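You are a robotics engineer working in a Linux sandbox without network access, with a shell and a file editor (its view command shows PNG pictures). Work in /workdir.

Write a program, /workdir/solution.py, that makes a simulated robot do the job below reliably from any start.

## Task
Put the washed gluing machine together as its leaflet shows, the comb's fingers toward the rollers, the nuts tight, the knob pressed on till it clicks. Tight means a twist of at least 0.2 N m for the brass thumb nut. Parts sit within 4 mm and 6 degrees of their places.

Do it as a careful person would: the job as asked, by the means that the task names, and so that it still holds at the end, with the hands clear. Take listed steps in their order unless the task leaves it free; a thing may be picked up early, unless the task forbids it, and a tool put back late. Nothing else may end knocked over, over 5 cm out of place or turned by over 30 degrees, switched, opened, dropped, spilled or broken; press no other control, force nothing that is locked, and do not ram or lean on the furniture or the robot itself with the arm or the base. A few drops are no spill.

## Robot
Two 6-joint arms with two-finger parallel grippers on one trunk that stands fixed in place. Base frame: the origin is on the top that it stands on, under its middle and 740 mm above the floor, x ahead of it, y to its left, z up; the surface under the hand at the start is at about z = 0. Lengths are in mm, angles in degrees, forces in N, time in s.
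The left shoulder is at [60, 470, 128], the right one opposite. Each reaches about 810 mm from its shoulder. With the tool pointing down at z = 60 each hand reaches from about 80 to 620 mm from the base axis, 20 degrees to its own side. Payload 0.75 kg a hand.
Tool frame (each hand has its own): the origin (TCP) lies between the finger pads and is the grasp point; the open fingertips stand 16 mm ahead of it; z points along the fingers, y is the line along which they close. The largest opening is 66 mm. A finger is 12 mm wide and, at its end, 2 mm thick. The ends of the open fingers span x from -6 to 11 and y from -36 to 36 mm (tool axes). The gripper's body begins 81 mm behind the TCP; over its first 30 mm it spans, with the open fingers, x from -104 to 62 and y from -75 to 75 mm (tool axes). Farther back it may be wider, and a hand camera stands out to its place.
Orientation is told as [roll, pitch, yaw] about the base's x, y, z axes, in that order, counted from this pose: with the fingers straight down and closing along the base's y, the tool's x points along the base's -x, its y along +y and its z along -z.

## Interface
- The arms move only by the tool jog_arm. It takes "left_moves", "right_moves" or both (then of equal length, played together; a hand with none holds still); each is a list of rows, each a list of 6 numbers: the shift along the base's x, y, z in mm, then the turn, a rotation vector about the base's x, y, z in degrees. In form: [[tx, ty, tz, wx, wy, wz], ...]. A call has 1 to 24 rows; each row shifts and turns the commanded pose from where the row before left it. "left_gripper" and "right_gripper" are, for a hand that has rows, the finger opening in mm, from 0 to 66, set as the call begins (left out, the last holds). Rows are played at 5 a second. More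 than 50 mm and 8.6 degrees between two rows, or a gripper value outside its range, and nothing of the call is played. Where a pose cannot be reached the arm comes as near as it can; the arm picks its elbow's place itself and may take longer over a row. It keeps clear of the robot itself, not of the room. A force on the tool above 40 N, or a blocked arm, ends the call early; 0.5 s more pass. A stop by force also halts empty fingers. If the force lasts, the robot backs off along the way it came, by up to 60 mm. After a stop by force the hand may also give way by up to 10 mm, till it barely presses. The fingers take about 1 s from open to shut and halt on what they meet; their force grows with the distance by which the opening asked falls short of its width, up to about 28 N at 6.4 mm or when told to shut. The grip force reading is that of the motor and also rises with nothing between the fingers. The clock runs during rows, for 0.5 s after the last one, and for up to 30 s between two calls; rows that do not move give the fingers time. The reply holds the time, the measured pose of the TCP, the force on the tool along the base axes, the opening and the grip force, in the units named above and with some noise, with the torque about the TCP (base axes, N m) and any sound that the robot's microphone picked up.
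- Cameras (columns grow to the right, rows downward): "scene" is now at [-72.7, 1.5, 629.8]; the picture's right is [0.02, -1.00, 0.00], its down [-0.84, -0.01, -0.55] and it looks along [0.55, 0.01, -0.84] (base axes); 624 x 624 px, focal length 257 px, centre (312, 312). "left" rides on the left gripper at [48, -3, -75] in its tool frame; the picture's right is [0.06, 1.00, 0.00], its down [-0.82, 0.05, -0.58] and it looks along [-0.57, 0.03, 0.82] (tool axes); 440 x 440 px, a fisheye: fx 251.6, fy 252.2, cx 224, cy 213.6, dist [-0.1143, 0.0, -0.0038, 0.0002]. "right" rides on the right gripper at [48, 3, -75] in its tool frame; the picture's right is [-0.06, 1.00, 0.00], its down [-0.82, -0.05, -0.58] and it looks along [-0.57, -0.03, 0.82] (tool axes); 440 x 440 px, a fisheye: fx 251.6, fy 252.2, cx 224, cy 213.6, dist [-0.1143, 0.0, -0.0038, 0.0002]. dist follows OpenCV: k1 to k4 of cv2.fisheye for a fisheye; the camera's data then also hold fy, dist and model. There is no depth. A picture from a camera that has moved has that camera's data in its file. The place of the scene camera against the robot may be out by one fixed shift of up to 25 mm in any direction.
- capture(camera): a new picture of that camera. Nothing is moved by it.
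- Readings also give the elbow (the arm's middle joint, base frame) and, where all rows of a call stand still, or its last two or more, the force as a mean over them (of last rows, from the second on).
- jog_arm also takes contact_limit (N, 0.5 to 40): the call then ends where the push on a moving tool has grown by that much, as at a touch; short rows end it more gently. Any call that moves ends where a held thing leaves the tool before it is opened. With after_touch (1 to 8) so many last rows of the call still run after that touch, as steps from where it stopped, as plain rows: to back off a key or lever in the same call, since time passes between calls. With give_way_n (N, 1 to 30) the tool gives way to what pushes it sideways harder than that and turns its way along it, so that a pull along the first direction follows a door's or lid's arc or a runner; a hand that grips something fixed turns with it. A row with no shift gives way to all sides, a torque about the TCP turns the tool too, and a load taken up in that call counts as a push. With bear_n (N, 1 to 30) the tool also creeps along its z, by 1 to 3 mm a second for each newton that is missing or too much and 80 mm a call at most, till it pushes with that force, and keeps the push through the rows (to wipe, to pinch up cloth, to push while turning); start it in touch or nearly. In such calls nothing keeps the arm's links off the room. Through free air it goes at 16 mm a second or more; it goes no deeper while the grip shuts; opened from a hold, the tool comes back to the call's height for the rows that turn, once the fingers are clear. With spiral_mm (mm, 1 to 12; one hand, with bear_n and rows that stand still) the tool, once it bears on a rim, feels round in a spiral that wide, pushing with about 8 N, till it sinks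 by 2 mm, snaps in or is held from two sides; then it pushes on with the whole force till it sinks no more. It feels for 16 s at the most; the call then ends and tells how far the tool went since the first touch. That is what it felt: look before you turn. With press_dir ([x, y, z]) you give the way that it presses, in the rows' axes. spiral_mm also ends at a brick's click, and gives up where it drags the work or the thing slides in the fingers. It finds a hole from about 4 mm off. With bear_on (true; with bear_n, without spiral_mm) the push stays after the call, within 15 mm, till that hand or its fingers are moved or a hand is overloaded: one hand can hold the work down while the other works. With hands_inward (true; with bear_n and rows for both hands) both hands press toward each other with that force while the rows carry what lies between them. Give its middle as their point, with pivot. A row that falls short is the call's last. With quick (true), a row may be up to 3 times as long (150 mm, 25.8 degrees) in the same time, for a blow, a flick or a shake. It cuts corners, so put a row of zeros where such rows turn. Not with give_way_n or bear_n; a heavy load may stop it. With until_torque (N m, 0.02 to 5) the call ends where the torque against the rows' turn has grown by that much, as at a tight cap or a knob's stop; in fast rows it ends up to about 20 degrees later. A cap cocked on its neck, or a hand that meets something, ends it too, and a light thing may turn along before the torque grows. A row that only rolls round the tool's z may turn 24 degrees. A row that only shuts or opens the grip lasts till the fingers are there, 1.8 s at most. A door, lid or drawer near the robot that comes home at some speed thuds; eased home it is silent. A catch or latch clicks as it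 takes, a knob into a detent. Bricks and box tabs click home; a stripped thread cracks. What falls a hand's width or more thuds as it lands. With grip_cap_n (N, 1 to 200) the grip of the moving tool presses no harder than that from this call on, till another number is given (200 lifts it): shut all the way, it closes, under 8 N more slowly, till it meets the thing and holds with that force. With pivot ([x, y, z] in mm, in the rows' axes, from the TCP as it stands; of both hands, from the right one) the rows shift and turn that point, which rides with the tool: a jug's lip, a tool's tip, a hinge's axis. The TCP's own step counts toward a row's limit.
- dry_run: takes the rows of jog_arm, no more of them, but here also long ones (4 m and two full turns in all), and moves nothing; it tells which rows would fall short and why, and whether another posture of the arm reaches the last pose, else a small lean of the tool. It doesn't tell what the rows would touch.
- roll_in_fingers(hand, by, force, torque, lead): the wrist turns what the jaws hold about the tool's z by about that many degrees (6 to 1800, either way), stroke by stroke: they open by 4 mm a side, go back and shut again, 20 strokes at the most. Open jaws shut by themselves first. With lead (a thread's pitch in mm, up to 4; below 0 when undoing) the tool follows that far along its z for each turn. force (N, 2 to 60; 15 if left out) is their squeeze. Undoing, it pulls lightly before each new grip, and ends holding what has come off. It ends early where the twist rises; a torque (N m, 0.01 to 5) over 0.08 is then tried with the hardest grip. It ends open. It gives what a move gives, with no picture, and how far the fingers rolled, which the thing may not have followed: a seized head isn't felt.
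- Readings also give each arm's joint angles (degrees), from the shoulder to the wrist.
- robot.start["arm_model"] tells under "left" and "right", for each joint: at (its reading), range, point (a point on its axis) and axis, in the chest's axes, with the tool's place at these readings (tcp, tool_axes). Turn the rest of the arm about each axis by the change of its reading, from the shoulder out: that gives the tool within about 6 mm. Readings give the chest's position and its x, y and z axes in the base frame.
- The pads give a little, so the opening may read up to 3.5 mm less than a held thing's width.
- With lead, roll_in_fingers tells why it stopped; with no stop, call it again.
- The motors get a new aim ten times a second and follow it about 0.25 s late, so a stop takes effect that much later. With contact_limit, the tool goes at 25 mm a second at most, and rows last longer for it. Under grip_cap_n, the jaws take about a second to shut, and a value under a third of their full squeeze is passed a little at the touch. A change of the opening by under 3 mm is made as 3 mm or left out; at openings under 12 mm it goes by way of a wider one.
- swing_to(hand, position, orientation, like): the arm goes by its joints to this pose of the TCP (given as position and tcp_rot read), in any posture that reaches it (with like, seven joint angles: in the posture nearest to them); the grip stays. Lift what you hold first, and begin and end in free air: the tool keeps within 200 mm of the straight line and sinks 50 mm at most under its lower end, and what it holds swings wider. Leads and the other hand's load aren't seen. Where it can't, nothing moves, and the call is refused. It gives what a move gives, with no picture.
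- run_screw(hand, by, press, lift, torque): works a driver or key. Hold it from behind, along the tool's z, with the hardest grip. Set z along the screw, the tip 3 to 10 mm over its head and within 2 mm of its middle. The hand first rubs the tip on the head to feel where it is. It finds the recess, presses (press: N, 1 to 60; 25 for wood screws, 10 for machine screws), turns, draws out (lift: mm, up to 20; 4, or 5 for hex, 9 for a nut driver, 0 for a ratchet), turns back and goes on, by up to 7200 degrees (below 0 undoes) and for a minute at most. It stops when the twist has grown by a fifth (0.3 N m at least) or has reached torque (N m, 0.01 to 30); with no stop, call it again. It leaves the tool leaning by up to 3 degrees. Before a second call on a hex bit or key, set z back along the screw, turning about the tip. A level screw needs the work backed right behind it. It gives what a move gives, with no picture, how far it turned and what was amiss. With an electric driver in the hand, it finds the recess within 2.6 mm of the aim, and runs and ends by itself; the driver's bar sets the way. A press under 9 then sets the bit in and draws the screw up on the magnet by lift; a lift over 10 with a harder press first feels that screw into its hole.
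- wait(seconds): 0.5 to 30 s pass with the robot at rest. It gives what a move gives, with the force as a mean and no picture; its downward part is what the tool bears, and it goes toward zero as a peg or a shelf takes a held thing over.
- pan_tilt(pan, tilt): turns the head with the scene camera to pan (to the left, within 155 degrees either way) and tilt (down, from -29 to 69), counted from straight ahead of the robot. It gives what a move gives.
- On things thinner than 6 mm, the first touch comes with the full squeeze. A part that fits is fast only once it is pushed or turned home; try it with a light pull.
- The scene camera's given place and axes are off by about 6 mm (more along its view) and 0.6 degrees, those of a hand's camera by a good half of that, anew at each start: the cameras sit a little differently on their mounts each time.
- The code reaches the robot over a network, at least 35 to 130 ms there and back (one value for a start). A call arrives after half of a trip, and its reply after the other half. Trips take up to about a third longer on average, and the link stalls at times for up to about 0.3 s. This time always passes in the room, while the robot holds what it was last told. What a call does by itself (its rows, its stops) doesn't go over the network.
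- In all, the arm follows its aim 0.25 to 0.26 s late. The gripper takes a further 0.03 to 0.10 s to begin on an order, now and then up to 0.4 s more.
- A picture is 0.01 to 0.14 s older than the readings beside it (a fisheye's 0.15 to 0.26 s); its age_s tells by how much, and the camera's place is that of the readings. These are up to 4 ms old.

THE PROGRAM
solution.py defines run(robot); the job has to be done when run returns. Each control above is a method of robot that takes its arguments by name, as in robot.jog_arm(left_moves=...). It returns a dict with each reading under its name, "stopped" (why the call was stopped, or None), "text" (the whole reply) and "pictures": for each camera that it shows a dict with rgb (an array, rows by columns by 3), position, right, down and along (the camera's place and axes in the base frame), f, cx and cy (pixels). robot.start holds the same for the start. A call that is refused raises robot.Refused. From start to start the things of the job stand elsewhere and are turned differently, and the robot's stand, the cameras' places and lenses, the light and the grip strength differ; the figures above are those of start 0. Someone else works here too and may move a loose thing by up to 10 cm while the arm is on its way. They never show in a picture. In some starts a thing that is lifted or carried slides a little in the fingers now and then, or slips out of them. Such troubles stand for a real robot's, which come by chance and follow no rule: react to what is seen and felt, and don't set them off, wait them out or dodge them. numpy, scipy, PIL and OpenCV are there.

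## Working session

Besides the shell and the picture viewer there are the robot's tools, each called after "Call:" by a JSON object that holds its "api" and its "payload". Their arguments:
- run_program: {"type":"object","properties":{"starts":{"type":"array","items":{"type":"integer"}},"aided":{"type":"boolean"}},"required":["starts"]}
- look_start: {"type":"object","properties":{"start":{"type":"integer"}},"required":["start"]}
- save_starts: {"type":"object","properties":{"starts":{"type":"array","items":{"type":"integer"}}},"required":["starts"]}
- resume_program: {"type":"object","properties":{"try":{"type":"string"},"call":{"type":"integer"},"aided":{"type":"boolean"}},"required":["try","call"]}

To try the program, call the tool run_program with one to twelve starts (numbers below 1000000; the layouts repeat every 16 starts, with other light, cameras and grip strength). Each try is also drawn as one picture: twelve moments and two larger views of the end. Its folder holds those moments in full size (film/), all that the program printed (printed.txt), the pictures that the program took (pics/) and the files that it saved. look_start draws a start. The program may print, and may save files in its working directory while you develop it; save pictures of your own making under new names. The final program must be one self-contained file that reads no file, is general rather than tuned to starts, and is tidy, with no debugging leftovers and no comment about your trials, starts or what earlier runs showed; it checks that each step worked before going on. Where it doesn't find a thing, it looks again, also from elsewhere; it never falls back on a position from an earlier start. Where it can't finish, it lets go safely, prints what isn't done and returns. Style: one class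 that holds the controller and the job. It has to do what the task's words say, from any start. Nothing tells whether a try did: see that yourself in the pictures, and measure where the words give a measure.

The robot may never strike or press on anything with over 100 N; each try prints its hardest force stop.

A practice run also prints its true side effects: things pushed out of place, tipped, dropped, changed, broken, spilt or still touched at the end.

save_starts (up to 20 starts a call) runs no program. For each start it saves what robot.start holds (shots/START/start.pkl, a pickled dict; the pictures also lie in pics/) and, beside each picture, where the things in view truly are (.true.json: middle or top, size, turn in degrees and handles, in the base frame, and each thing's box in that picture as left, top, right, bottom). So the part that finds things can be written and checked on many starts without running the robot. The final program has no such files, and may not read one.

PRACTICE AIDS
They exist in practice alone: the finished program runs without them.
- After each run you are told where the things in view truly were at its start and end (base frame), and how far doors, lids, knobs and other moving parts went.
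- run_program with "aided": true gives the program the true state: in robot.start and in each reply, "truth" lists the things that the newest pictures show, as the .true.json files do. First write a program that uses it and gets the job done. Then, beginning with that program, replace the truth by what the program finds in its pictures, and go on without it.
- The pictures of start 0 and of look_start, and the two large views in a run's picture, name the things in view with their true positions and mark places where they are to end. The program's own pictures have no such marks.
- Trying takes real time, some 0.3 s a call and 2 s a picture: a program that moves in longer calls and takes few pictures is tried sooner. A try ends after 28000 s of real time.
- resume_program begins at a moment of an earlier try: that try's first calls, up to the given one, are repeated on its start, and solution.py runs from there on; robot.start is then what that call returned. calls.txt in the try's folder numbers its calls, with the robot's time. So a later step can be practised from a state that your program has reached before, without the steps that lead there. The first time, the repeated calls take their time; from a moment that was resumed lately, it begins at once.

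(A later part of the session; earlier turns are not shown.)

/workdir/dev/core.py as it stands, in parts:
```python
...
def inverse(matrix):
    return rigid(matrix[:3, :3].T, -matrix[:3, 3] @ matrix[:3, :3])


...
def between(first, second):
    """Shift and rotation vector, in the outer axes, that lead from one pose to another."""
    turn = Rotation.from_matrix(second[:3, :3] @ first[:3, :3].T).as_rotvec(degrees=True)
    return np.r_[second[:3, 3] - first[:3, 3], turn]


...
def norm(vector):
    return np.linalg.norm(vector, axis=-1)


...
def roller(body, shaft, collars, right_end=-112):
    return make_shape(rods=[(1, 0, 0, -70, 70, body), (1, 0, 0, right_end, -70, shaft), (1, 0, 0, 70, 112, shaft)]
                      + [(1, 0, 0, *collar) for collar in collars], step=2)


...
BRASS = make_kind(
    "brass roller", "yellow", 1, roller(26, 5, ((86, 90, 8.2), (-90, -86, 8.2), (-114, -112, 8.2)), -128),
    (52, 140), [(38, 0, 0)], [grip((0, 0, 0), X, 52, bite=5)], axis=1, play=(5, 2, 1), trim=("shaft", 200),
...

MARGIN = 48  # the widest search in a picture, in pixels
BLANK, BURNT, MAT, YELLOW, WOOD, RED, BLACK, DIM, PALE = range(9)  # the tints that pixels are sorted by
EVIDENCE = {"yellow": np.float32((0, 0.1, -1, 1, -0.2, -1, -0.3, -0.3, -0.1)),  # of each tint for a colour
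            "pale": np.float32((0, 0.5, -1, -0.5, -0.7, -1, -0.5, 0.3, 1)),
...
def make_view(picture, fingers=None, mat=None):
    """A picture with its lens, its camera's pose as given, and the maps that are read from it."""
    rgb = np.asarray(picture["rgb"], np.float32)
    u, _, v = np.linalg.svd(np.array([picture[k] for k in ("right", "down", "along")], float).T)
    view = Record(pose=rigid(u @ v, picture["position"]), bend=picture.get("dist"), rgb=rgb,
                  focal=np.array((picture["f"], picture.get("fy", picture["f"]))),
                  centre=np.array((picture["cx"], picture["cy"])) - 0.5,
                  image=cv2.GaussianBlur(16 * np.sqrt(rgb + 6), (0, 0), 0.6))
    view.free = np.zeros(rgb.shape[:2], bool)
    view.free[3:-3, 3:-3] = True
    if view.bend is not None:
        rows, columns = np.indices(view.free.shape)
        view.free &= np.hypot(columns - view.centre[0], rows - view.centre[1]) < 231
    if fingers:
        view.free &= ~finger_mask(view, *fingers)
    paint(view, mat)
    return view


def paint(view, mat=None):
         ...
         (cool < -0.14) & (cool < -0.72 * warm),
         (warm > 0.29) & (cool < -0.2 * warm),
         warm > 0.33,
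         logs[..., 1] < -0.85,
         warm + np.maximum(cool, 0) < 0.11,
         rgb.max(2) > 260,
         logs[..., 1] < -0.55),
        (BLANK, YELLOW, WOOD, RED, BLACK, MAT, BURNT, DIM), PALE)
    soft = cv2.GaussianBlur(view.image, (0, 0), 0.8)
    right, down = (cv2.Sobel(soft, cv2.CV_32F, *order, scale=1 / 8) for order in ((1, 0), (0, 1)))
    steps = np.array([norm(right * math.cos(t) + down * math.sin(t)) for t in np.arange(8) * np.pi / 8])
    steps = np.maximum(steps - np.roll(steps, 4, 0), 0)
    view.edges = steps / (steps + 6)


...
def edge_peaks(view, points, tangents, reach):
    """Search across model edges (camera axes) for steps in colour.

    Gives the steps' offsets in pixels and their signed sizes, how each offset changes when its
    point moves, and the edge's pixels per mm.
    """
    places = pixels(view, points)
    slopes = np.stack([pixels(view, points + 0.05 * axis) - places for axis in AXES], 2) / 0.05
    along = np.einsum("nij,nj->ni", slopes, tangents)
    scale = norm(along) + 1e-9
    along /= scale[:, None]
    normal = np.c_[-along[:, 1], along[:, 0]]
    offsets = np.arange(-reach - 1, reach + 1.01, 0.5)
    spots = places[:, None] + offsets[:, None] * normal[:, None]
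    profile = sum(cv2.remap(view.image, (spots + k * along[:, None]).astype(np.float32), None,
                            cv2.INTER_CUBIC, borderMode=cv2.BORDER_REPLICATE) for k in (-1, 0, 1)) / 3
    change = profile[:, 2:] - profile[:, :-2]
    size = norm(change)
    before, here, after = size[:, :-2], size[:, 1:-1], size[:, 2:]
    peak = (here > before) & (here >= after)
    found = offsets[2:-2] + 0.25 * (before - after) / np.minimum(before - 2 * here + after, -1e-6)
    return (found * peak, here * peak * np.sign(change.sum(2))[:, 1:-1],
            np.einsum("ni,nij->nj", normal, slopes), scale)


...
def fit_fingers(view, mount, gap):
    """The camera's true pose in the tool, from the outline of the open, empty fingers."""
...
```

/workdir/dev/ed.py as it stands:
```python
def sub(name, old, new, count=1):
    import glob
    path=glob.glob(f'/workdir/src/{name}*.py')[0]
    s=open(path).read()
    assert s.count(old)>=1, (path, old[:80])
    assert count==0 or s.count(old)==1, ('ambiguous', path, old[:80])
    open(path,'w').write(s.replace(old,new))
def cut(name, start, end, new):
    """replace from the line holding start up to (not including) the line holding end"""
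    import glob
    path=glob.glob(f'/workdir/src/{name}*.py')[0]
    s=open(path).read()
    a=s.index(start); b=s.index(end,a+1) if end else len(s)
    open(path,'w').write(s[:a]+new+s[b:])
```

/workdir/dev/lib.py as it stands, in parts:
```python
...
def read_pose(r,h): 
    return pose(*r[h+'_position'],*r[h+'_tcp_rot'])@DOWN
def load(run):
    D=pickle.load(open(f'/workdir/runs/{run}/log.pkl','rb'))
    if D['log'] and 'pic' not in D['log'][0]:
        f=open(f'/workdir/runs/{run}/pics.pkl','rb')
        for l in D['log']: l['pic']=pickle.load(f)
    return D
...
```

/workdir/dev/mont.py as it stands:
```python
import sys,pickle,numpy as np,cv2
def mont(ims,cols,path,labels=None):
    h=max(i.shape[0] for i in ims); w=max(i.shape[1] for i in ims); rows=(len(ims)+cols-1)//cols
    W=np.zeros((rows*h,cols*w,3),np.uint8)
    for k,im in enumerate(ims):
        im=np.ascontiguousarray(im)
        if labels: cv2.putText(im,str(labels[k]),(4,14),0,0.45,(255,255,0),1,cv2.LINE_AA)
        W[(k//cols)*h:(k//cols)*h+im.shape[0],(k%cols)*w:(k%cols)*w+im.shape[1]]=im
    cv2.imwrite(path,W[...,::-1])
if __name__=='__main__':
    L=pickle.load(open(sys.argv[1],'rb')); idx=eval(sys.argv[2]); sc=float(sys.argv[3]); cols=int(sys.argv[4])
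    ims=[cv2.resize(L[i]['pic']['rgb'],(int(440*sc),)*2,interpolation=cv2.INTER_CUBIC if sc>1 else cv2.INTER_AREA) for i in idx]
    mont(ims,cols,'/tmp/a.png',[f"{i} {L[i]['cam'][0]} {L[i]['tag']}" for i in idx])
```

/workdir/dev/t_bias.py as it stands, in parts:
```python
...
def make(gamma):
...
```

```bash
cd /workdir && sed -n 260,500p src/60_handle.py; cat dev/t_bias.py; cat dev/harness.py dev/e_job.py dev/e_res.py
```

```text
        arm = self.worker
        if good(found := self.locate(step, good)):
            return
        self.fitted.pop()
        try:
            self.travel(arm, backed(found @ inverse(arm.hold.grasp), 50), min(arm.width + 8, 66))
            self.grab(arm, step.kind, self.refit(self.look(arm), step.kind, found))
        finally:
            self.fitted += [step] * (arm.held is None)
        self.mount(arm, step)
        raise Setback(f"the {step.kind.name} sat badly and was put in anew")

    # ------------------------------------------------------------------ the nuts

    def wrist_twist(self, arm):
        """The torque that the last joint works against, clockwise from above."""
        return -forward(arm.hand, self.motors(arm))[:3, 2] @ self.reading[arm.hand + "_moment"]

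    def stroke(self, arm):
        """Turn a nut on quickly, as far as the wrist goes.  Gives whether it turned freely."""
        self.roll(arm, STROKE, until_torque=0.15, halts=("torque", "left the tool"))
        return not self.reading["stopped"]

    def draw_up(self, arm, enough):
        """Turn a nut on in small steps.  Gives the highest twist that lasted for two of them."""
        twists, peak = [self.wrist_twist(arm)], 0
        while arm.aim[5] < STROKE + 8 and len(twists) < 16 and peak < enough:
            self.roll(arm, arm.aim[5] + 5, halts=("left the tool",))
            twists.append(self.wrist_twist(arm))
            peak = max(peak, np.mean(twists[-2:]))
        self.note('TWIST', enough, np.array(twists))
        return peak

    def start_nut(self, arm, step):
        """Put a nut on its stud and turn it into the thread."""
        self.insert(arm, step)
        arm.held = None
        self.stroke(arm)
        self.let_go(arm, 16, 18)

    def regrip(self, arm, step):
        """Turn the wrist back above a nut, and take it anew, well clear of the cap bar."""
        def grip():
            upright = (pose(yaw=heading_of(self.tool(arm))) @ DOWN)[:3, :3]
            return rigid(upright, (self.machine() @ step.seat)[:3, 3] + 0.5 * Z - upright @ NUT_PAD)

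        if gap_between(NUT, self.tool(arm), lifted(grip(), 18)) > 18:
            self.travel(arm, lifted(grip(), 50), arm.width + 16)
            self.look(arm)
            self.glide(arm, lifted(grip(), 20))
        self.roll(arm, -STROKE)
        self.look(arm)
        goal = grip()
        self.line_up(arm, lifted(goal, 8), NUT_PAD, Z, 1)
        self.shift(arm, Z * (goal[2, 3] - self.tool(arm)[2, 3]))
        self.fingers(arm, 0)
        if self.gap(arm) < 12:
            self.fitted.pop()
            self.fallen.add(NUT.name)
        if not arm.width - 4.5 < self.gap(arm) < arm.width + 2:
            raise Setback("the nut is not on its stud")

    def tighten(self, step):
        """Run a nut down in quick strokes until it resists, then draw it up slowly, measuring the twist."""
        arm, idle, twists = self.worker, [0.1], [0]
        for _ in range(18):
            self.regrip(arm, step)
            if twists[-1] < TIGHT / 2 and self.stroke(arm):
                idle.append(self.wrist_twist(arm))
            else:
                friction = np.median(idle)
                self.note('IDLE', len(idle), friction)
                twists.append(self.draw_up(arm, friction + 1.45 * TIGHT) - friction)
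            self.let_go(arm, 16, 18)
            if max(twists) > max(1.55 - 0.15 * sum(np.array(twists) > TIGHT), 1.05) * TIGHT:
                return self.shift(arm, 30 * Z, 8)
        raise Setback("the nut does not come tight")

    # ------------------------------------------------------------------ the knob

    def find_bore(self):
        """Look at an end of the knob, whose outline doesn't tell which of them has the bore."""
        for part in self.candidates(KNOB):
            self.focus = part.pose[:3, 3]
            for arm, side in itertools.product(self.by_distance(self.focus), SIDES):
                view = self.look_at(arm, self.focus, 150, heading_of(part.pose) + 90 * side, -20)
                fits = [fit for fit in self.scan(view, self.focus, 70) if fit.kind is KNOB] if view else []
                if view and not fits:
                    break
                if fits and (end := bored_end(view, fits[0].pose)):
                    fits[0].pose = fits[0].pose @ pose(yaw=90 - 90 * end)
                    self.loose = [other for other in self.loose if other.kind is not KNOB] + fits[:1]
                    self.note('BORE', end, fits[0].pose[:3, 1])
                    return
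            self.give_up_on(part)
        raise Setback("the knob's bore is not seen")

    def start_knob(self, arm, step):
        """Set the knob against the shaft's end and feel round for the bore."""
        self.clicked = False
        for k in range(5):
            self.check_hold(arm)
            offset = spin(1, 90 * k) @ Z * 1.5 * (k > 0)
            self.line_up(arm, self.over(arm, step, step.gate + 3, offset), carry(arm.grasp, 14 * Y), step.back)
            self.play(arm, [arm.aim] * 3, halts=("",), bear_n=12, spiral_mm=4, press_dir=(-step.back).tolist())
            self.anchor(arm)
            self.watch(arm)
            miss = between(self.machine() @ arm.seat, self.carried(arm))[:3]
            self.note('FEEL', miss)
            if miss @ step.back < step.gate - 5 and norm(np.cross(miss, step.back)) < 4:
                return self.let_go(arm)
            self.shift(arm, step.back * (step.gate + 12 - miss @ step.back))
            self.watch(arm)
        raise Setback("the knob does not go on the shaft")

    def press_home(self, step):
        """Push on the knob's face with the shut fingertips, harder and harder until it clicks."""
        self.locate(step, lambda place: True)
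        if self.clicked:
            return
        corner, face = np.array((8.7, 0, TIP[2])), (self.machine() @ step.seat)[:3, 3] + 14 * step.back
        site, options = Record(terrain=self.terrain(), heights=(0, 0), twist=200), []
        for arm, lean, yaw in itertools.product(self.arms, (60, 50, 40, 30), (0, 15, -15)):
            turn = (pose(roll=lean, yaw=yaw) @ pose(yaw=-90) @ DOWN)[:3, :3]
            tool = rigid(turn, face + 14 * step.back - turn @ corner)
            options.append((stance_cost(arm.hand, tool, 0, site) - 1.1 * lean_cost(tool) + abs(yaw) / 5, arm, tool))
        cost, arm, tool = min(options, key=lambda option: option[0])
        if cost == np.inf:
            raise Setback("there is no room to press the knob")
        self.note('PRESS', arm.hand, tool[:3, 2], cost)
        self.travel(arm, moved(tool, np.r_[15 * step.back, 0, 0, 0]), 20)
        self.look(arm)
        self.fingers(arm, 0)
        self.line_up(arm, tool, corner, step.back, 1)
        self.shift(arm, -17 * step.back, 4)
        touch = arm.aim
        for force in (8, 14, 19, 24, 28, 32):
            aim = touch + giving(arm.hand, self.motors(arm), corner, -force * step.back)
            self.play(arm, list(np.linspace(arm.aim, aim, 5)[1:]) + [aim] * 2)
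            self.note('push', force, self.reading[arm.hand + '_contact_force'], carry(self.tool(arm), corner) - face, self.clicked)
            if self.clicked:
                break
        self.play(arm, list(np.linspace(arm.aim, touch, 8)[1:]))
        self.shift(arm, 30 * step.back, 8)
        if not self.clicked:
            raise Setback("the knob does not click")

    # ------------------------------------------------------------------ the job

    def missing(self):
        sure = [part for part in self.loose if self.trust(part) > 0.9] + self.fitted
        return [kind for kind in KINDS if sum(part.kind is kind for part in sure) < kind.count]

    def search(self, kind):
        """Look for a part that is missing: where the work was, round that place, then all over the table."""
        for k in range(7):
            if k and kind not in self.missing():
                return
            point = (self.focus + spin(2, 150 * k) @ X * (110 * (k > 0))) * (1, 1, 0)
            for arm in self.by_distance(point):
                if view := self.look_at(arm, point, 260, 40 * (k % 3 - 1) * (k > 0)):
                    self.scan(view, point, 160)
                    break
        self.fallen.add(kind.name)
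        self.survey(240, 60 * len(self.failures) % 180 - 60, self.missing())

    def free_hands(self):
        """After a setback: put back what a hand still holds, and draw the hands off the work."""
        for arm in self.arms:
            if arm.held:
                if arm.held is KNOB:
                    self.shift(arm, -20 * Y)
                depth = -self.clearance(carry(self.carried(arm), arm.held.cloud))
                self.shift(arm, Z * np.clip(depth + 20, 0, 150), 10)
                self.watch(arm)
                home = make_site(arm.held, arm.origin, 6, self.terrain())
                self.set_down(arm, plan_return(arm.hand, arm.held, arm.grasp, arm.width + 6, home))
            elif not arm.parked:
                self.fingers(arm, np.clip(self.gap(arm) + 6, arm.width + 6, 66))
                depth = -self.clearance(carry(self.tool(arm), self.body(arm)))
                self.shift(arm, -np.clip(depth + 55, 0, 30) * self.tool(arm)[:3, 2], 8)

    def persist(self, action, kind=None):
        """Try an action until it works, clearing up and looking again after a setback.  Gives whether it did."""
        for attempt in range(6):
            try:
                if attempt:
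                    self.free_hands()
                if attempt and kind:
                    self.search(kind)
                action()
                return True
            except (Setback, ValueError, IndexError, cv2.error) as setback:
                print(f"Setback: {setback}.")
                self.note('SETBACK', setback, self.where(setback))
        return False

    def do(self, number):
        """One step of the leaflet: put the part on, unless it is on already, and make sure of it."""
        step = STEPS[number]
        if len(self.fitted) == number:
            self.mount(self.fetch(step), step)
        (self.tighten if step.kind is NUT else self.press_home if step.kind is KNOB else self.inspect)(step)

    def unload(self):
        """The last resort for a part that cannot be put back: lower it to what is beneath, and let go."""
        for arm in self.arms:
            if arm.held:
                lowest = carry(self.carried(arm), arm.held.cloud)[:, 2].min()
                self.shift(arm, -Z * min(lowest, 115), contact_limit=10, halts=("",))
                self.let_go(arm)

    def withdraw(self):
        for arm in sorted(self.arms, key=lambda arm: arm is not self.worker):
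            self.park(arm)

    def assemble(self):
        """The whole job.  Gives the numbers of the steps that are not done."""
        undone = list(range(len(STEPS)))
        if not self.persist(self.get_bearings):
            return undone
        for number, step in enumerate(STEPS):
            if self.persist(functools.partial(self.do, number), step.kind):
                undone.remove(number)
            elif not self.persist(self.free_hands) or len(self.fitted) == number:
                break
        with contextlib.suppress(Setback):
            self.unload()
        self.persist(self.withdraw)
        return undone


def run(robot):
    undone = Assembler(robot).assemble()
    for number in undone:
        print(f"Not done: step {number + 1}, the {STEPS[number].kind.name}.")
    if not undone:
        print("The gluing machine is put together.")
from lib import *
import core, re, os
orig=core.edge_peaks
def make(gamma):
    def edge_peaks(view, points, tangents, reach):
        places = pixels(view, points)
        slopes = np.stack([pixels(view, points + 0.05 * axis) - places for axis in AXES], 2) / 0.05
        along = np.einsum("nij,nj->ni", slopes, tangents)
        scale = norm(along) + 1e-9
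        along /= scale[:, None]
        normal = np.c_[-along[:, 1], along[:, 0]]
        offsets = np.arange(-reach - 1, reach + 1.01, 0.5)
        spots = places[:, None] + offsets[:, None] * normal[:, None]
        if getattr(view,'g',None)!=gamma: view.g=gamma; view.lin=cv2.GaussianBlur((view.rgb+6)**gamma,(0,0),0.6)
        profile = sum(cv2.remap(view.lin, (spots + k * along[:, None]).astype(np.float32), None,
                                cv2.INTER_CUBIC, borderMode=cv2.BORDER_REPLICATE) for k in (-1, 0, 1)) / 3
        change = profile[:, 2:] - profile[:, :-2]
        size = norm(change)
        before, here, after = size[:, :-2], size[:, 1:-1], size[:, 2:]
        peak = (here > before) & (here >= after)
        found = offsets[2:-2] + 0.25 * (before - after) / np.minimum(before - 2 * here + after, -1e-6)
        root=16*np.maximum(profile,1)**(0.5/gamma); strength=norm(root[:,3:-1]-root[:,1:-3])
        return (found * peak, strength * peak * np.sign(change.sum(2))[:, 1:-1],
                np.einsum("ni,nij->nj", normal, slopes), scale)
    return edge_peaks
if __name__=='__main__':
  rows=[]
  for d in sorted(glob.glob('/workdir/runs/037*')+glob.glob('/workdir/runs/040*')):
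    run=os.path.basename(d); notes=open(d+'/notes.txt').read()
    D=load(run); L=D['log']
    for m in re.finditer(r'L(\d+)\] PECK',notes):
        i=int(m[1]); l=L[i]
        if l['tag']!='nut': continue
        j=i
        while L[j-1]['held']: j-=1
        out=[]
        for gamma in (0.5,1,2.2):
            core.edge_peaks=make(gamma); r=[]
            for k in (j,i):
                lk=L[k]; v=view_of(lk); oth=[(KIND[n].shape,lk['machine']@T) for n,T in lk['fitted']]
                g=lk['grasp']
                for _ in range(3): g,f=fit_held(v,NUT,g,25,[(FRAME,lk['machine'])]+oth)
                r.append(g)
            M=lk['machine']
            for _ in range(2): M=fit_edges(v,FRAME,M,spread((1,1,1,.3,.3,.3)),oth+[(NUT.shape,v.tool@g)],(4,2.5)).pose
            p=(inverse(M)@v.tool@g)[:3,3]; seat=STEPS[len(lk['fitted'])].seat[:3,3]
            out.append((*(p-seat),r[1][2,3]-r[0][2,3],r[0][2,3],f.score))
        rows.append((run,i,np.array(out)))
        print(run[-2:],i,*['| %.1f %.1f %.1f dz%.1f z%.1f s%.2f'%tuple(o) for o in out],flush=True) if i%3==0 else None
  pickle.dump(rows,open('/tmp/bias.pkl','wb'))
  A=np.array([r[2] for r in rows]); on=A[:,0,2]<10
  for k in range(3): print(k,'on',A[on,k].mean(0),A[on,k].std(0),'\n  off',A[~on,k].mean(0),A[~on,k].std(0),on.sum(),(~on).sum())

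# ======================= dev harness =======================
import pickle, time, os, sys, re
np.set_printoptions(precision=2,suppress=True,linewidth=170,floatmode='fixed')
cv2.setNumThreads(0)
def guarded(robot,body):
    import traceback
    a=Dev(robot)
    try: body(a)
    except Exception as e:
        a.say('EXC',repr(e)[:300],[f'{f.name}:{f.lineno}' for f in traceback.extract_tb(e.__traceback__)][2:])
    finally: a.save()
class Dev(Assembler):
    def __init__(s,robot):
        s.log=[]; s.tag=''; s.t0=time.process_time(); s.w0=time.time()
        class R:
            start=robot.start; n=0; Refused=robot.Refused
            def __getattr__(r,name):
                f=getattr(robot,name)
                def g(**kw):
                    out=f(**kw); r.n+=1
                    if name=='capture': s.last=out; s.pic=out['pictures'][kw['camera']]
                    return out
                return g
        r=R()
        if 'left_position' not in r.start or 'left' not in r.start.get('pictures',{}) or 'scene' not in r.start['pictures']:
            r.start=dict(robot.wait(seconds=0.5)); r.start['pictures']={h:robot.capture(camera=h)['pictures'][h] for h in ('left','right')}; r.n=3
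        super().__init__(r)
    def say(s,*a): print(f'[{s.robot.n} {s.reading["time_s"]:.0f}s cpu{time.process_time()-s.t0:.0f}]',*a,flush=True)
    def look(s,arm,*a,**k):
        v=super().look(arm,*a,**k)
        with open('pics.pkl','ab') as f: pickle.dump(s.pic,f)
        s.log.append(dict(pose=v.pose,free=np.packbits(v.free),hand=arm.hand,tool=v.tool,gap=s.gap(arm),motors=v.motors,machine=s.machine(),tag=s.tag,n=s.robot.n,
            things=[(t.kind.name,t.pose.copy()) for t in s.loose],fitted=[(t.kind.name,t.seat) for t in s.fitted],held=(arm.held.name,arm.grasp.copy()) if arm.held else None,fit=(v.fit.score,v.fit.length)))
        if s.verbose: s.say('look',len(s.log)-1,arm.hand,'frame %.2f %d'%(v.fit.score,v.fit.length),'trim',arm.trim)
        return v
    verbose=False
    def scan(s,v,c,r,*a):
        F=super().scan(v,c,r,*a); s.log[-1].update(centre=c,radius=r,found=[(f.kind.name,f.pose.copy(),f.quality) for f in F]); return F
    def census(s): return ' '.join('%s%s(%.0f,%.0f,%.1f)'%(t.kind.name[:3],'v' if t.pose[2,2]<-.5 else '',*t.pose[:2,3],t.quality) for t in sorted(s.loose,key=lambda t:t.kind.name))
    def count(s): return ' '.join('%s:%d'%(k.name[:4],n) for k in KINDS for n in [sum(t.kind is k for t in s.loose)] if n!=k.count) or 'complete'
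    def save(s): pickle.dump(dict(log=s.log,errors=s.errors,doubt=s.doubt,bare=np.packbits(s.bare),pale=np.packbits(s.pale),seen=np.packbits(s.seen),clutter=np.packbits(s.clutter),loose=[(t.kind.name,t.pose,t.quality,t.scale,t.shown) for t in s.loose],mounts=[getattr(a,'mount',None) for a in s.arms]),open('log.pkl','wb'))
    quiet=False
    def note(s,*a):
        with open('notes.txt','a') as f: print(f'[{s.robot.n} {s.reading["time_s"]:.0f}s L{len(s.log)-1}]',*[round(float(x),2) if isinstance(x,(float,np.floating)) else x for x in a],file=f)
    STATE=('errors','doubt','loose','fitted','seen','bare','pale','clutter','arms','failures','fallen','focus')
    def dump(s,path):
        class P(pickle.Pickler):
            def persistent_id(p,o): return o.name if any(o is k for k in KINDS) else next((i for i,t in enumerate(STEPS) if t is o),None)
        for t in s.loose: t.mask=None
        d={k:getattr(s,k) for k in s.STATE}; d['worker']=s.worker.hand if s.worker else None
        for k in ('seen','bare','pale','clutter'): d[k]=np.packbits(d[k])
        with open(path,'wb') as f: P(f).dump(d)
    def restore(s,path,arms=False):
        class U(pickle.Unpickler):
            def persistent_load(p,n): return STEPS[n] if isinstance(n,int) else next(k for k in KINDS if k.name==n)
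        d=U(open(path,'rb')).load()
        for k in ('seen','bare','pale','clutter'): d[k]=np.unpackbits(d[k])[:MAP_SIZE[0]*MAP_SIZE[1]].reshape(MAP_SIZE)>0
        for new,old in zip(s.arms,d.pop('arms')):
            for k in (old.__dict__ if arms else ('mount','mat','given')): setattr(new,k,getattr(old,k))
        s.__dict__.update(d); s.worker=next((a for a in s.arms if getattr(a,'hand',0)==d.get('worker')),None); s.walls=wall_distance(s.pale&~s.bare|~s.seen,s.bare,s.machine())
    def prepare(s):
        S=os.getcwd().split('start')[-1]; path=f'/workdir/cache/{S}.pkl'
        if os.path.exists(path): s.restore(path)
        else:
            s.get_bearings(); s.survey(); s.dump(path)
    def watch(s,arm,*a):
        v=super().watch(arm,*a); s.log[-1]['grasp']=arm.grasp; return v
    def where(s,e):
        import traceback
        return ' '.join(f'{f.name}:{f.lineno}' for f in traceback.extract_tb(e.__traceback__)[2:])
    def get_bearings(s):
        if s.walls is not None and s.loose: return
        S=os.getcwd().split('start')[-1]; path=f'/workdir/cache/{S}.pkl'
        if s.cached and os.path.exists(path): s.restore(path)
        else: super().get_bearings(); s.dump(path)
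        s.say(s.count(),s.machine()[:2,3].round()); s.note('CENSUS',s.census())
    cached=False
    def do(s,k):
        s.tag=STEPS[k].kind.name; s.note('=====',k,s.tag)
        super().do(k); s.dump(f'ck{k+1}.pkl'); s.note('DONE',k+1,'call',s.robot.n,'wall',int(time.time()-s.w0))
    def persist(s,action,kind=None):
        if getattr(action,'args',None) and action.args[0]<s.first: return True
        if getattr(action,'args',None) and action.args[0]>=s.last_step: return True
        return super().persist(action,kind)
    first=0; last_step=99
def body(a):
    undone=a.assemble()
    import resource
    a.say('undone',undone,'wall',int(time.time()-a.w0),'MB',resource.getrusage(resource.RUSAGE_SELF).ru_maxrss//1000)
def run(robot): guarded(robot,body)
def body(a):
    src,k=open('/workdir/dev/resume.txt').read().split()[:2]; last=int(open('/workdir/dev/resume.txt').read().split()[2])
    a.restore(f'/workdir/runs/{src}/ck{k}.pkl',arms=True); a.first=int(k); a.last_step=last
    for arm in a.arms: arm.parked=False
    undone=a.assemble()
    a.say('undone',undone,'wall',int(time.time()-a.w0))
def run(robot): guarded(robot,body)
```

```bash
cd /workdir/dev && cat lib.py && ls ../shots | tr '\n' ' ' && ls ../runs | tail -30 | tr '\n' ' ' && cat t_bias2.py | head -50
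```

```text
"""dev: load the sources as one module namespace"""
import glob, sys, pickle, types
def source(): return ''.join(open(f).read() for f in sorted(glob.glob('/workdir/src/[0-9]*.py')))
open('/workdir/dev/core.py','w').write(source())
sys.path.insert(0,'/workdir/dev')
from core import *
from mont import mont
np.set_printoptions(precision=2,suppress=True,linewidth=170,floatmode='fixed')
def show(view,items=(),sc=2,gamma=0.75,mask=None,others=()):
    rgb=view.rgb.copy()
    if mask is not None: rgb[~mask]=rgb[~mask]*0.6+np.array([0,0,70])
    im=cv2.resize((255*(rgb/255.)**gamma).clip(0,255).astype(np.uint8),None,fx=sc,fy=sc,interpolation=cv2.INTER_CUBIC)
    items=list(items)
    for k,(sh,T) in enumerate(items):
        P,_=in_sight(view,sh,T,items[:k]+items[k+1:]+list(others))
        for u,v in ((project(view,P)+.5)*sc-.5).round().astype(int):
            if 0<=v<im.shape[0]-1 and 0<=u<im.shape[1]-1: im[v:v+1+(sc>2.4),u:u+1+(sc>2.4)]=[(0,255,255),(0,0,255),(255,0,255),(255,0,0)][k%4]
    return im
def read_pose(r,h): 
    return pose(*r[h+'_position'],*r[h+'_tcp_rot'])@DOWN
def load(run):
    D=pickle.load(open(f'/workdir/runs/{run}/log.pkl','rb'))
    if D['log'] and 'pic' not in D['log'][0]:
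        f=open(f'/workdir/runs/{run}/pics.pkl','rb')
        for l in D['log']: l['pic']=pickle.load(f)
    return D
def view_of(l):
    v=make_view(l['pic']); v.pose=l['pose']; v.free=np.unpackbits(l['free'])[:v.free.size].reshape(v.free.shape)>0; v.tool=l['tool']; paint(v); return v
PAL=np.array([(0,0,160),(0,200,255),(0,130,0),(255,220,0),(170,110,50),(255,0,0),(0,0,0),(100,100,130),(240,240,240)],np.uint8)
KIND={k.name:k for k in KINDS}
0 1 10 11 12 13 14 15 2 3 31 32 33 34 35 36 37 38 39 4 40 41 42 43 44 45 46 47 48 49 5 50 51 6 7 8 9 029_start19 030_start19 031_start19 032_start19 033_start19 034_start19 035_start19 036_start32 036_start35 036_start40 036_start42 036_start45 037_start48 037_start49 037_start50 037_start51 037_start52 037_start56 037_start58 037_start61 038_start58 039_start58 040_start69 040_start70 040_start71 040_start72 040_start73 040_start75 040_start76 040_start77 from t_bias import *
from multiprocessing import Pool
G=(0.5,1.4,2)
def one(d):
    run=os.path.basename(d); notes=open(d+'/notes.txt').read(); rows=[]
    D=load(run); L=D['log']
    for m in re.finditer(r'L(\d+)\] (PECK|CHECK)(.*)',notes):
        i=int(m[1]); l=L[i]; n=len(l['fitted'])
        if l['tag'] in('nut','knob') and m[2]=='PECK': continue
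        out=[]
        for gamma in G:
            core.edge_peaks=make(gamma)
            v=view_of(l); M=l['machine']; oth=[(KIND[a].shape,M@T) for a,T in l['fitted']]
            if m[2]=='PECK':
                k=KIND[l['held'][0]]; g=l['grasp']; st=STEPS[n]
                for _ in range(2): g,f=fit_held(v,k,g,l['gap'],[(FRAME,M)]+oth)
                j=i
                while L[j-1]['held']: j-=1
                v0=view_of(L[j]); g0=L[j]['grasp']
                for _ in range(2): g0,f0=fit_held(v0,k,g0,l['gap'],[(FRAME,M)]+oth)
                for _ in range(2): F=fit_edges(v,FRAME,M,spread((1,1,1,.3,.3,.3)),oth+[(k.shape,v.tool@g)],(4,2.5)); M=F.pose
                P=inverse(M)@v.tool@g; dz=g[2,3]-g0[2,3]
            else:
                st=STEPS[n-1]; k=st.kind; dz=0
                for _ in range(2): F=fit_edges(v,FRAME,M,spread((1,1,1,.3,.3,.3)),oth,(4,2.5)); M=F.pose
                P=M@st.seat
                for _ in range(2): f=fit_edges(v,k.shape,P,spread((1,2,3,2,2,1)),[(FRAME,M)]+oth[:-1]); P=f.pose
                P=inverse(M)@P
            e=between(nearest(k,st.seat,P),P)
            out.append((*e,dz,f.score,F.score))
        passed=m[2]=='CHECK' or float(re.search(r'short (\S+)',m[3])[1])<-st.past
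        rows.append((run,i,m[2],k.name+('U' if n>8 and k is BEARING else ''),passed,np.array(out)))
    return rows
rows=sum(Pool(2).map(one,sorted(glob.glob('/workdir/runs/037*')+glob.glob('/workdir/runs/040*'))),[])
pickle.dump(rows,open('/tmp/bias2.pkl','wb'))
for key in sorted({r[2:5] for r in rows}):
    A=np.array([r[5] for r in rows if r[2:5]==key])
    if len(A)<4: continue
    print(*key,len(A))
    for k,g in enumerate(G): print('   ',g,np.median(A[:,k],0)[[0,1,2,6,7,8]],'sd',A[:,k].std(0)[[0,1,2,3,4,6]])
```

```bash
cd /workdir/dev && cat > t_fing.py <<'EOF'
from t_bias import *
out=[]
for d in sorted(glob.glob('/workdir/shots/*/start.pkl')):
    S=pickle.load(open(d,'rb'))
    for h in ('left','right'):
        v=make_view(S['pictures'][h]); given=inverse(read_pose(S,h))@v.pose
        r=[]
        for g in (0.5,1.8):
            core.edge_peaks=make(g)
            m=core.fit_fingers(v,given,S[h+'_finger_gap']); r.append(between(given,m))
        out.append(r)
out=np.array(out)
for k in range(2): print(out[:,k].mean(0),out[:,k].std(0))
d=out[:,1]-out[:,0]; print(d.mean(0),d.std(0))
EOF
python t_fing.py
```

```text
[ 1.07 -0.28 -1.44 -0.02  0.00  0.03] [3.30 1.80 3.91 0.08 0.03 0.12]
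[ 1.22 -0.27 -2.26 -0.03 -0.00  0.04] [3.32 1.81 3.98 0.08 0.03 0.12]
[ 0.16  0.01 -0.82 -0.00 -0.01  0.01] [0.04 0.03 0.20 0.01 0.01 0.01]
```

```bash
cd /workdir/dev && python - <<'EOF'
from ed import *
sub('30','''                  image=cv2.GaussianBlur(16 * np.sqrt(rgb + 6), (0, 0), 0.6))''','''                  light=cv2.GaussianBlur((rgb + 6) ** GAMMA, (0, 0), 0.6))''')
sub('30','''MARGIN = 48  # the widest search in a picture, in pixels
''','''MARGIN = 48  # the widest search in a picture, in pixels
GAMMA = 1.8  # a blurred edge lies in its true place only in linear light
''')
sub('30','''    soft = cv2.GaussianBlur(view.image, (0, 0), 0.8)
''','''    soft = cv2.GaussianBlur(16 * np.sqrt(view.rgb + 6), (0, 0), 1)
''')
sub('30','''cv2.remap(view.image, (spots''','''cv2.remap(view.light, (spots''')
sub('30','''    return (found * peak, here * peak * np.sign(change.sum(2))[:, 1:-1],
''','''    root = 16 * np.maximum(profile, 1) ** (0.5 / GAMMA)
    return (found * peak, norm(root[:, 3:-1] - root[:, 1:-3]) * peak * np.sign(change.sum(2))[:, 1:-1],
''')
sub('20','roller(26, 5,','roller(25.8, 5,')
EOF
grep -n "\.image" ../src/*.py; cat t_track.py | head -40; cat t_c.py | head -40
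```

```text
from lib import *
ims=[];lab=[]
for run,idx in (('037_start61',(61,)),('037_start58',(57,66,67,75,76)),('037_start52',(58,)),('037_start49',(67,)),('037_start56',(66,))):
    D=load(run)
    for i in idx:
        l=D['log'][i]
        if 'centre' not in l: print('no scan',run,i); continue
        v=view_of(l); oth=[(FRAME,l['machine'])]+[(KIND[n].shape,l['machine']@T) for n,T in l['fitted']]
        known=[Record(kind=KIND[n],pose=T) for n,T in l['things'] if norm(T[:2,3]-l['centre'][:2])<70]
        F=find_parts(v,KINDS,l['centre'],l['radius'],oth,(),known)
        for k in known:
            f=track(v,k.kind,k.pose,oth); print(run[-2:],i,'track',k.kind.name,between(k.pose,f.pose),'s%.2f q%.2f m%.0f sh%.2f b%.2f'%(f.score,f.quality,f.merit,f.shown,blades_shown(v,f.pose)))
        for f in F: print('     found',f.kind.name,f.pose[:3,3].round(),f.pose[2,:3],'s%.2f q%.2f m%.0f'%(f.score,f.quality,f.merit))
        ims.append(show(v,[(f.kind.shape,f.pose) for f in F],1.2)[:400,100:430]); lab.append(f'{run[-2:]} {i}')
mont(ims,5,'/tmp/a.png',lab)
from lib import *
for run in sys.argv[2:]:
    D=load(run)
    for i,l in enumerate(D['log']):
        for n,T,q in l.get('found',[]):
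            if n==sys.argv[1]: print(run[-2:],i,T[:3,3].round(),'x',T[:3,0].round(2),'z',T[:3,2].round(2),'q %.2f'%q,'dist %.0f'%norm(l['pose'][:3,3]-T[:3,3]))
```

```bash
cd /workdir && for r in 037_start48 037_start49 037_start50 037_start51 037_start52 037_start56 037_start58 037_start61 040_start69 040_start70 040_start71 040_start72 040_start73 040_start75 040_start76 040_start77; do echo "== $r"; grep -E "SETBACK" runs/$r/notes.txt | cut -c1-170 | head -8; done
```

```text
== 037_start48
[109 252s L40] SETBACK no pan is seen within reach do:1883 fetch:1560 choose:1550
[175 399s L69] SETBACK the pan does not lie where it was seen do:1883 fetch:1562 take:1491 refit:1438
[238 517s L86] SETBACK the comb does not lie where it was seen do:1883 fetch:1562 take:1491 grab:1457 refit:1438
[258 549s L91] SETBACK the left arm was halted: stopped in row 4 (left hand): the force on the tool passed its limit at 44 N (the readings are from after the stop); the c
[280 591s L96] SETBACK the comb slipped out of the left hand do:1883 fetch:1562 take:1491 grab:1473 shift:1175 trace:1170 play:1135
[299 626s L101] SETBACK the left arm was halted: stopped in row 4 (left hand): the force on the tool passed its limit at 49 N (the readings are from after the stop); the 
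== 037_start49
[394 809s L114] SETBACK the bearing does not lie where it was seen do:1883 fetch:1562 take:1491 grab:1457 refit:1438
== 037_start50
[220 472s L67] SETBACK the steel roller does not lie where it was seen do:1883 fetch:1562 take:1491 refit:1438
== 037_start51
[243 542s L73] SETBACK the steel roller slipped out of the left hand do:1883 mount:1654 approach:1589 travel:1266 follow:1158 play:1135
[440 903s L128] SETBACK the cap bar does not lie where it was seen do:1883 fetch:1562 take:1491 grab:1457 refit:1438
[484 990s L140] SETBACK the cap bar slipped out of the right hand do:1883 fetch:1562 take:1491 grab:1473 shift:1175 trace:1170 play:1135
== 037_start52
[509 940s L155] SETBACK the nut has swung round in the fingers do:1883 mount:1656 start_nut:1719 insert:1626 peck:1597 check_hold:1583
== 037_start56
[116 320s L42] SETBACK the bearing does not lie where it was seen do:1883 fetch:1562 take:1491 refit:1438
[120 327s L43] SETBACK the bearing does not lie where it was seen do:1883 fetch:1562 take:1491 refit:1438
[390 801s L118] SETBACK no free way for the right arm do:1883 fetch:1566 set_down:1519 travel:1265
[391 803s L118] SETBACK the right arm was halted: stopped in row 5 (right hand): the arm was blocked (upper arm on something outside); the commanded pose is now the measu
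[392 805s L118] SETBACK the right arm was halted: stopped in row 7 (right hand): the arm was blocked (upper arm on something outside); the commanded pose is now the measu
[412 855s L124] SETBACK no free way for the right arm do:1883 fetch:1566 set_down:1519 travel:1265
[413 858s L124] SETBACK the right arm was halted: stopped in row 7 (right hand): the arm was blocked (upper arm on something outside); the commanded pose is now the measu
[414 860s L124] SETBACK the right arm was halted: stopped in row 6 (right hand): the arm was blocked (upper arm on something outside); the commanded pose is now the measu
== 037_start58
[186 414s L63] SETBACK the comb has swung round in the fingers do:1883 mount:1656 put_in:1646 insert:1626 peck:1597 check_hold:1583
[213 460s L72] SETBACK the comb has swung round in the fingers do:1883 mount:1654 approach:1591 check_hold:1583
[227 492s L76] SETBACK the comb does not lie where it was seen do:1883 fetch:1562 take:1491 refit:1438
[243 525s L80] SETBACK the comb has swung round in the fingers do:1883 mount:1654 approach:1591 check_hold:1583
[263 565s L85] SETBACK the fingers did not close on the comb do:1883 fetch:1562 take:1491 grab:1470
[319 698s L111] SETBACK no comb is seen within reach do:1883 fetch:1560 choose:1550
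== 037_start61
[60 188s L26] SETBACK the bearing does not lie where it was seen do:1883 fetch:1562 take:1491 refit:1438
[98 255s L36] SETBACK the bearing slipped out of the right hand do:1883 fetch:1562 take:1491 grab:1473 shift:1175 trace:1170 play:1135
[185 406s L62] SETBACK the comb does not lie where it was seen do:1883 fetch:1562 take:1491 grab:1457 refit:1438
[187 408s L62] SETBACK no comb is seen within reach do:1883 fetch:1560 choose:1550
[192 420s L63] SETBACK no comb is seen within reach do:1883 fetch:1560 choose:1550
[196 429s L64] SETBACK no comb is seen within reach do:1883 fetch:1560 choose:1550
[200 437s L65] SETBACK no comb is seen within reach do:1883 fetch:1560 choose:1550
[207 457s L67] SETBACK no comb is seen within reach do:1883 fetch:1560 choose:1550
== 040_start69
[113 271s L42] SETBACK the pan does not lie where it was seen do:1934 fetch:1610 take:1539 refit:1482
[226 480s L74] SETBACK the steel roller has swung round in the fingers do:1934 mount:1705 put_in:1695 insert:1675 peck:1646 check_hold:1632
[274 575s L87] SETBACK the steel roller has swung round in the fingers do:1934 mount:1705 put_in:1695 insert:1675 peck:1646 check_hold:1632
[746 1386s L202] SETBACK the nut has swung round in the fingers do:1934 mount:1705 start_nut:1768 insert:1675 peck:1646 check_hold:1632
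[796 1468s L215] SETBACK the nut has swung round in the fingers do:1934 mount:1705 start_nut:1768 insert:1675 peck:1646 check_hold:1632
[832 1535s L225] SETBACK the nut has swung round in the fingers do:1934 mount:1705 start_nut:1768 insert:1675 peck:1646 check_hold:1632
[872 1606s L236] SETBACK the nut has swung round in the fingers do:1934 mount:1705 start_nut:1768 insert:1675 peck:1646 check_hold:1632
[962 1742s L256] SETBACK the nut has swung round in the fingers do:1934 mount:1705 start_nut:1768 insert:1675 peck:1646 check_hold:1632
== 040_start70
[170 354s L54] SETBACK the pan has swung round in the fingers do:1934 mount:1705 put_in:1695 insert:1675 peck:1646 check_hold:1632
[566 1071s L169] SETBACK the cap bar does not go home do:1934 mount:1705 put_in:1696 lower:1691
== 040_start71
[190 456s L59] SETBACK the brass roller slipped out of the left hand do:1934 fetch:1610 take:1539 grab:1519 shift:1211 trace:1206 play:1171
[376 791s L111] SETBACK the rubber roller slipped out of the left hand do:1934 mount:1703 approach:1638 travel:1309 follow:1194 play:1171
[451 949s L132] SETBACK no bearing is seen within reach do:1934 fetch:1608 choose:1598
[494 1072s L143] SETBACK no bearing is seen within reach do:1934 fetch:1608 choose:1598
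[697 1536s L210] SETBACK the nut slipped out of the right hand do:1934 fetch:1615 set_down:1567 travel:1309 follow:1194 play:1171
[710 1565s L213] SETBACK the nut slipped out of the right hand do:1934 fetch:1610 take:1539 grab:1519 shift:1211 trace:1206 play:1171
[847 1820s L235] SETBACK the nut slipped out of the right hand do:1934 fetch:1615 set_down:1567 travel:1309 follow:1194 play:1171
== 040_start72
[123 328s L43] SETBACK the bearing slipped out of the right hand do:1934 mount:1703 approach:1638 travel:1309 follow:1194 play:1171
[140 386s L48] SETBACK the bearing slipped out of the right hand do:1934 fetch:1610 take:1539 grab:1519 shift:1211 trace:1206 play:1171
[213 633s L67] SETBACK the right arm was halted: stopped in row 21 (right hand): the arm was blocked (upper arm on something outside); the commanded pose is now the measu
[626 1464s L184] SETBACK the cap bar slipped out of the right hand do:1934 fetch:1610 take:1539 grab:1519 shift:1211 trace:1206 play:1171
[669 1548s L196] SETBACK the nut slipped out of the right hand do:1934 fetch:1615 set_down:1567 travel:1309 follow:1194 play:1171
[685 1586s L199] SETBACK the nut slipped out of the left hand do:1934 fetch:1610 take:1539 grab:1519 shift:1211 trace:1206 play:1171
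[693 1603s L202] SETBACK the nut does not lie where it was seen do:1934 fetch:1610 take:1539 refit:1482
[757 1758s L230] SETBACK the nut does not lie where it was seen do:1934 fetch:1610 take:1539 refit:1482
== 040_start73
[170 366s L55] SETBACK no comb is seen within reach do:1934 fetch:1608 choose:1598
[465 869s L140] SETBACK the nut does not lie where it was seen do:1934 fetch:1610 take:1539 grab:1501 refit:1482
== 040_start75
[177 407s L60] SETBACK the comb slipped out of the left hand do:1934 mount:1703 approach:1638 travel:1309 follow:1194 play:1171
[884 1640s L203] SETBACK the nut slipped out of the right hand do:1934 fetch:1610 take:1539 grab:1519 shift:1211 trace:1206 play:1171
== 040_start76
== 040_start77
[420 866s L129] SETBACK the cap bar slipped out of the left hand do:1934 mount:1703 approach:1638 travel:1309 follow:1194 play:1171
[483 1009s L146] SETBACK no cap bar is seen within reach do:1934 fetch:1608 choose:1598
[487 1045s L147] SETBACK no cap bar is seen within reach do:1934 fetch:1608 choose:1598
[556 1248s L176] SETBACK no cap bar is seen within reach do:1934 fetch:1608 choose:1598
[624 1452s L205] SETBACK no cap bar is seen within reach do:1934 fetch:1608 choose:1598
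[687 1644s L232] SETBACK no cap bar is seen within reach do:1934 fetch:1608 choose:1598
[757 1852s L261] SETBACK no cap bar is seen within reach do:1934 fetch:1608 choose:1598
```

```bash
cd /workdir && grep -H -B3 "slipped out" runs/0[2-4]*/notes.txt | grep -E "STOP|slipped" | sed 's/runs\///; s/\/notes.txt//' | cut -c1-150 | head -70
```

```text
036_start35-[254 514s L80] STOP stopped in row 11 (left hand): the held thing left the tool; the commanded pose is now the
036_start35:[254 514s L80] SETBACK the steel roller slipped out of the left hand do:1825 put_in:1604 insert:1581 peck:1567 rub:1573 trace:1131 play:10
036_start40-[180 417s L61] STOP stopped in row 4 (left hand): the held thing left the tool; the commanded pose is now the 
036_start40:[180 417s L61] SETBACK the brass roller slipped out of the left hand do:1825 put_in:1604 insert:1581 peck:1553 line_up:1158 play:1096
036_start42-[895 1486s L223] STOP stopped in row 6 (right hand): the held thing left the tool; the commanded pose is now the
036_start42:[895 1486s L223] SETBACK the nut slipped out of the right hand do:1825 start_nut:1659 insert:1581 peck:1553 line_up:1158 play:1096
036_start45-[101 251s L37] STOP stopped in row 6 (right hand): the held thing left the tool; the commanded pose is now the
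036_start45:[101 251s L37] SETBACK the bearing slipped out of the right hand do:1825 put_in:1602 fetch:1523 take:1452 grab:1435 shift:1136 trace:1131 
037_start48-[280 591s L96] STOP stopped in row 8 (left hand): the held thing left the tool; the commanded pose is now the 
037_start48:[280 591s L96] SETBACK the comb slipped out of the left hand do:1883 fetch:1562 take:1491 grab:1473 shift:1175 trace:1170 play:1135
037_start51-[243 542s L73] STOP stopped in row 5 (left hand): the held thing left the tool; the commanded pose is now the 
037_start51:[243 542s L73] SETBACK the steel roller slipped out of the left hand do:1883 mount:1654 approach:1589 travel:1266 follow:1158 play:1135
037_start51-[484 990s L140] STOP stopped in row 8 (right hand): the held thing left the tool; the commanded pose is now the
037_start51:[484 990s L140] SETBACK the cap bar slipped out of the right hand do:1883 fetch:1562 take:1491 grab:1473 shift:1175 trace:1170 play:1135
037_start61-[98 255s L36] STOP stopped in row 8 (right hand): the held thing left the tool; the commanded pose is now the
037_start61:[98 255s L36] SETBACK the bearing slipped out of the right hand do:1883 fetch:1562 take:1491 grab:1473 shift:1175 trace:1170 play:1135
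040_start71-[190 456s L59] STOP stopped in row 8 (left hand): the held thing left the tool; the commanded pose is now the 
040_start71:[190 456s L59] SETBACK the brass roller slipped out of the left hand do:1934 fetch:1610 take:1539 grab:1519 shift:1211 trace:1206 play:117
040_start71-[376 791s L111] STOP stopped in row 24 (left hand): the held thing left the tool; the commanded pose is now the
040_start71:[376 791s L111] SETBACK the rubber roller slipped out of the left hand do:1934 mount:1703 approach:1638 travel:1309 follow:1194 play:1171
040_start71-[697 1536s L210] STOP stopped in row 19 (right hand): the held thing left the tool; the commanded pose is now th
040_start71:[697 1536s L210] SETBACK the nut slipped out of the right hand do:1934 fetch:1615 set_down:1567 travel:1309 follow:1194 play:1171
040_start71-[710 1565s L213] STOP stopped in row 6 (right hand): the held thing left the tool; the commanded pose is now the
040_start71:[710 1565s L213] SETBACK the nut slipped out of the right hand do:1934 fetch:1610 take:1539 grab:1519 shift:1211 trace:1206 play:1171
040_start71-[847 1820s L235] STOP stopped in row 5 (right hand): the held thing left the tool; the commanded pose is now the
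040_start71:[847 1820s L235] SETBACK the nut slipped out of the right hand do:1934 fetch:1615 set_down:1567 travel:1309 follow:1194 play:1171
040_start72-[123 328s L43] STOP stopped in row 9 (right hand): the held thing left the tool; the commanded pose is now the
040_start72:[123 328s L43] SETBACK the bearing slipped out of the right hand do:1934 mount:1703 approach:1638 travel:1309 follow:1194 play:1171
040_start72-[140 386s L48] STOP stopped in row 8 (right hand): the held thing left the tool; the commanded pose is now the
040_start72:[140 386s L48] SETBACK the bearing slipped out of the right hand do:1934 fetch:1610 take:1539 grab:1519 shift:1211 trace:1206 play:1171
040_start72-[626 1464s L184] STOP stopped in row 7 (right hand): the held thing left the tool; the commanded pose is now the
040_start72:[626 1464s L184] SETBACK the cap bar slipped out of the right hand do:1934 fetch:1610 take:1539 grab:1519 shift:1211 trace:1206 play:1171
040_start72-[669 1548s L196] STOP stopped in row 14 (right hand): the held thing left the tool; the commanded pose is now th
040_start72:[669 1548s L196] SETBACK the nut slipped out of the right hand do:1934 fetch:1615 set_down:1567 travel:1309 follow:1194 play:1171
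040_start72-[685 1586s L199] STOP stopped in row 8 (left hand): the held thing left the tool; the commanded pose is now the 
040_start72:[685 1586s L199] SETBACK the nut slipped out of the left hand do:1934 fetch:1610 take:1539 grab:1519 shift:1211 trace:1206 play:1171
040_start75-[177 407s L60] STOP stopped in row 6 (left hand): the held thing left the tool; the commanded pose is now the 
040_start75:[177 407s L60] SETBACK the comb slipped out of the left hand do:1934 mount:1703 approach:1638 travel:1309 follow:1194 play:1171
040_start75-[884 1640s L203] STOP stopped in row 8 (right hand): the held thing left the tool; the commanded pose is now the
040_start75:[884 1640s L203] SETBACK the nut slipped out of the right hand do:1934 fetch:1610 take:1539 grab:1519 shift:1211 trace:1206 play:1171
040_start77-[420 866s L129] STOP stopped in row 1 (left hand): the held thing left the tool; the commanded pose is now the 
040_start77:[420 866s L129] SETBACK the cap bar slipped out of the left hand do:1934 mount:1703 approach:1638 travel:1309 follow:1194 play:1171
```

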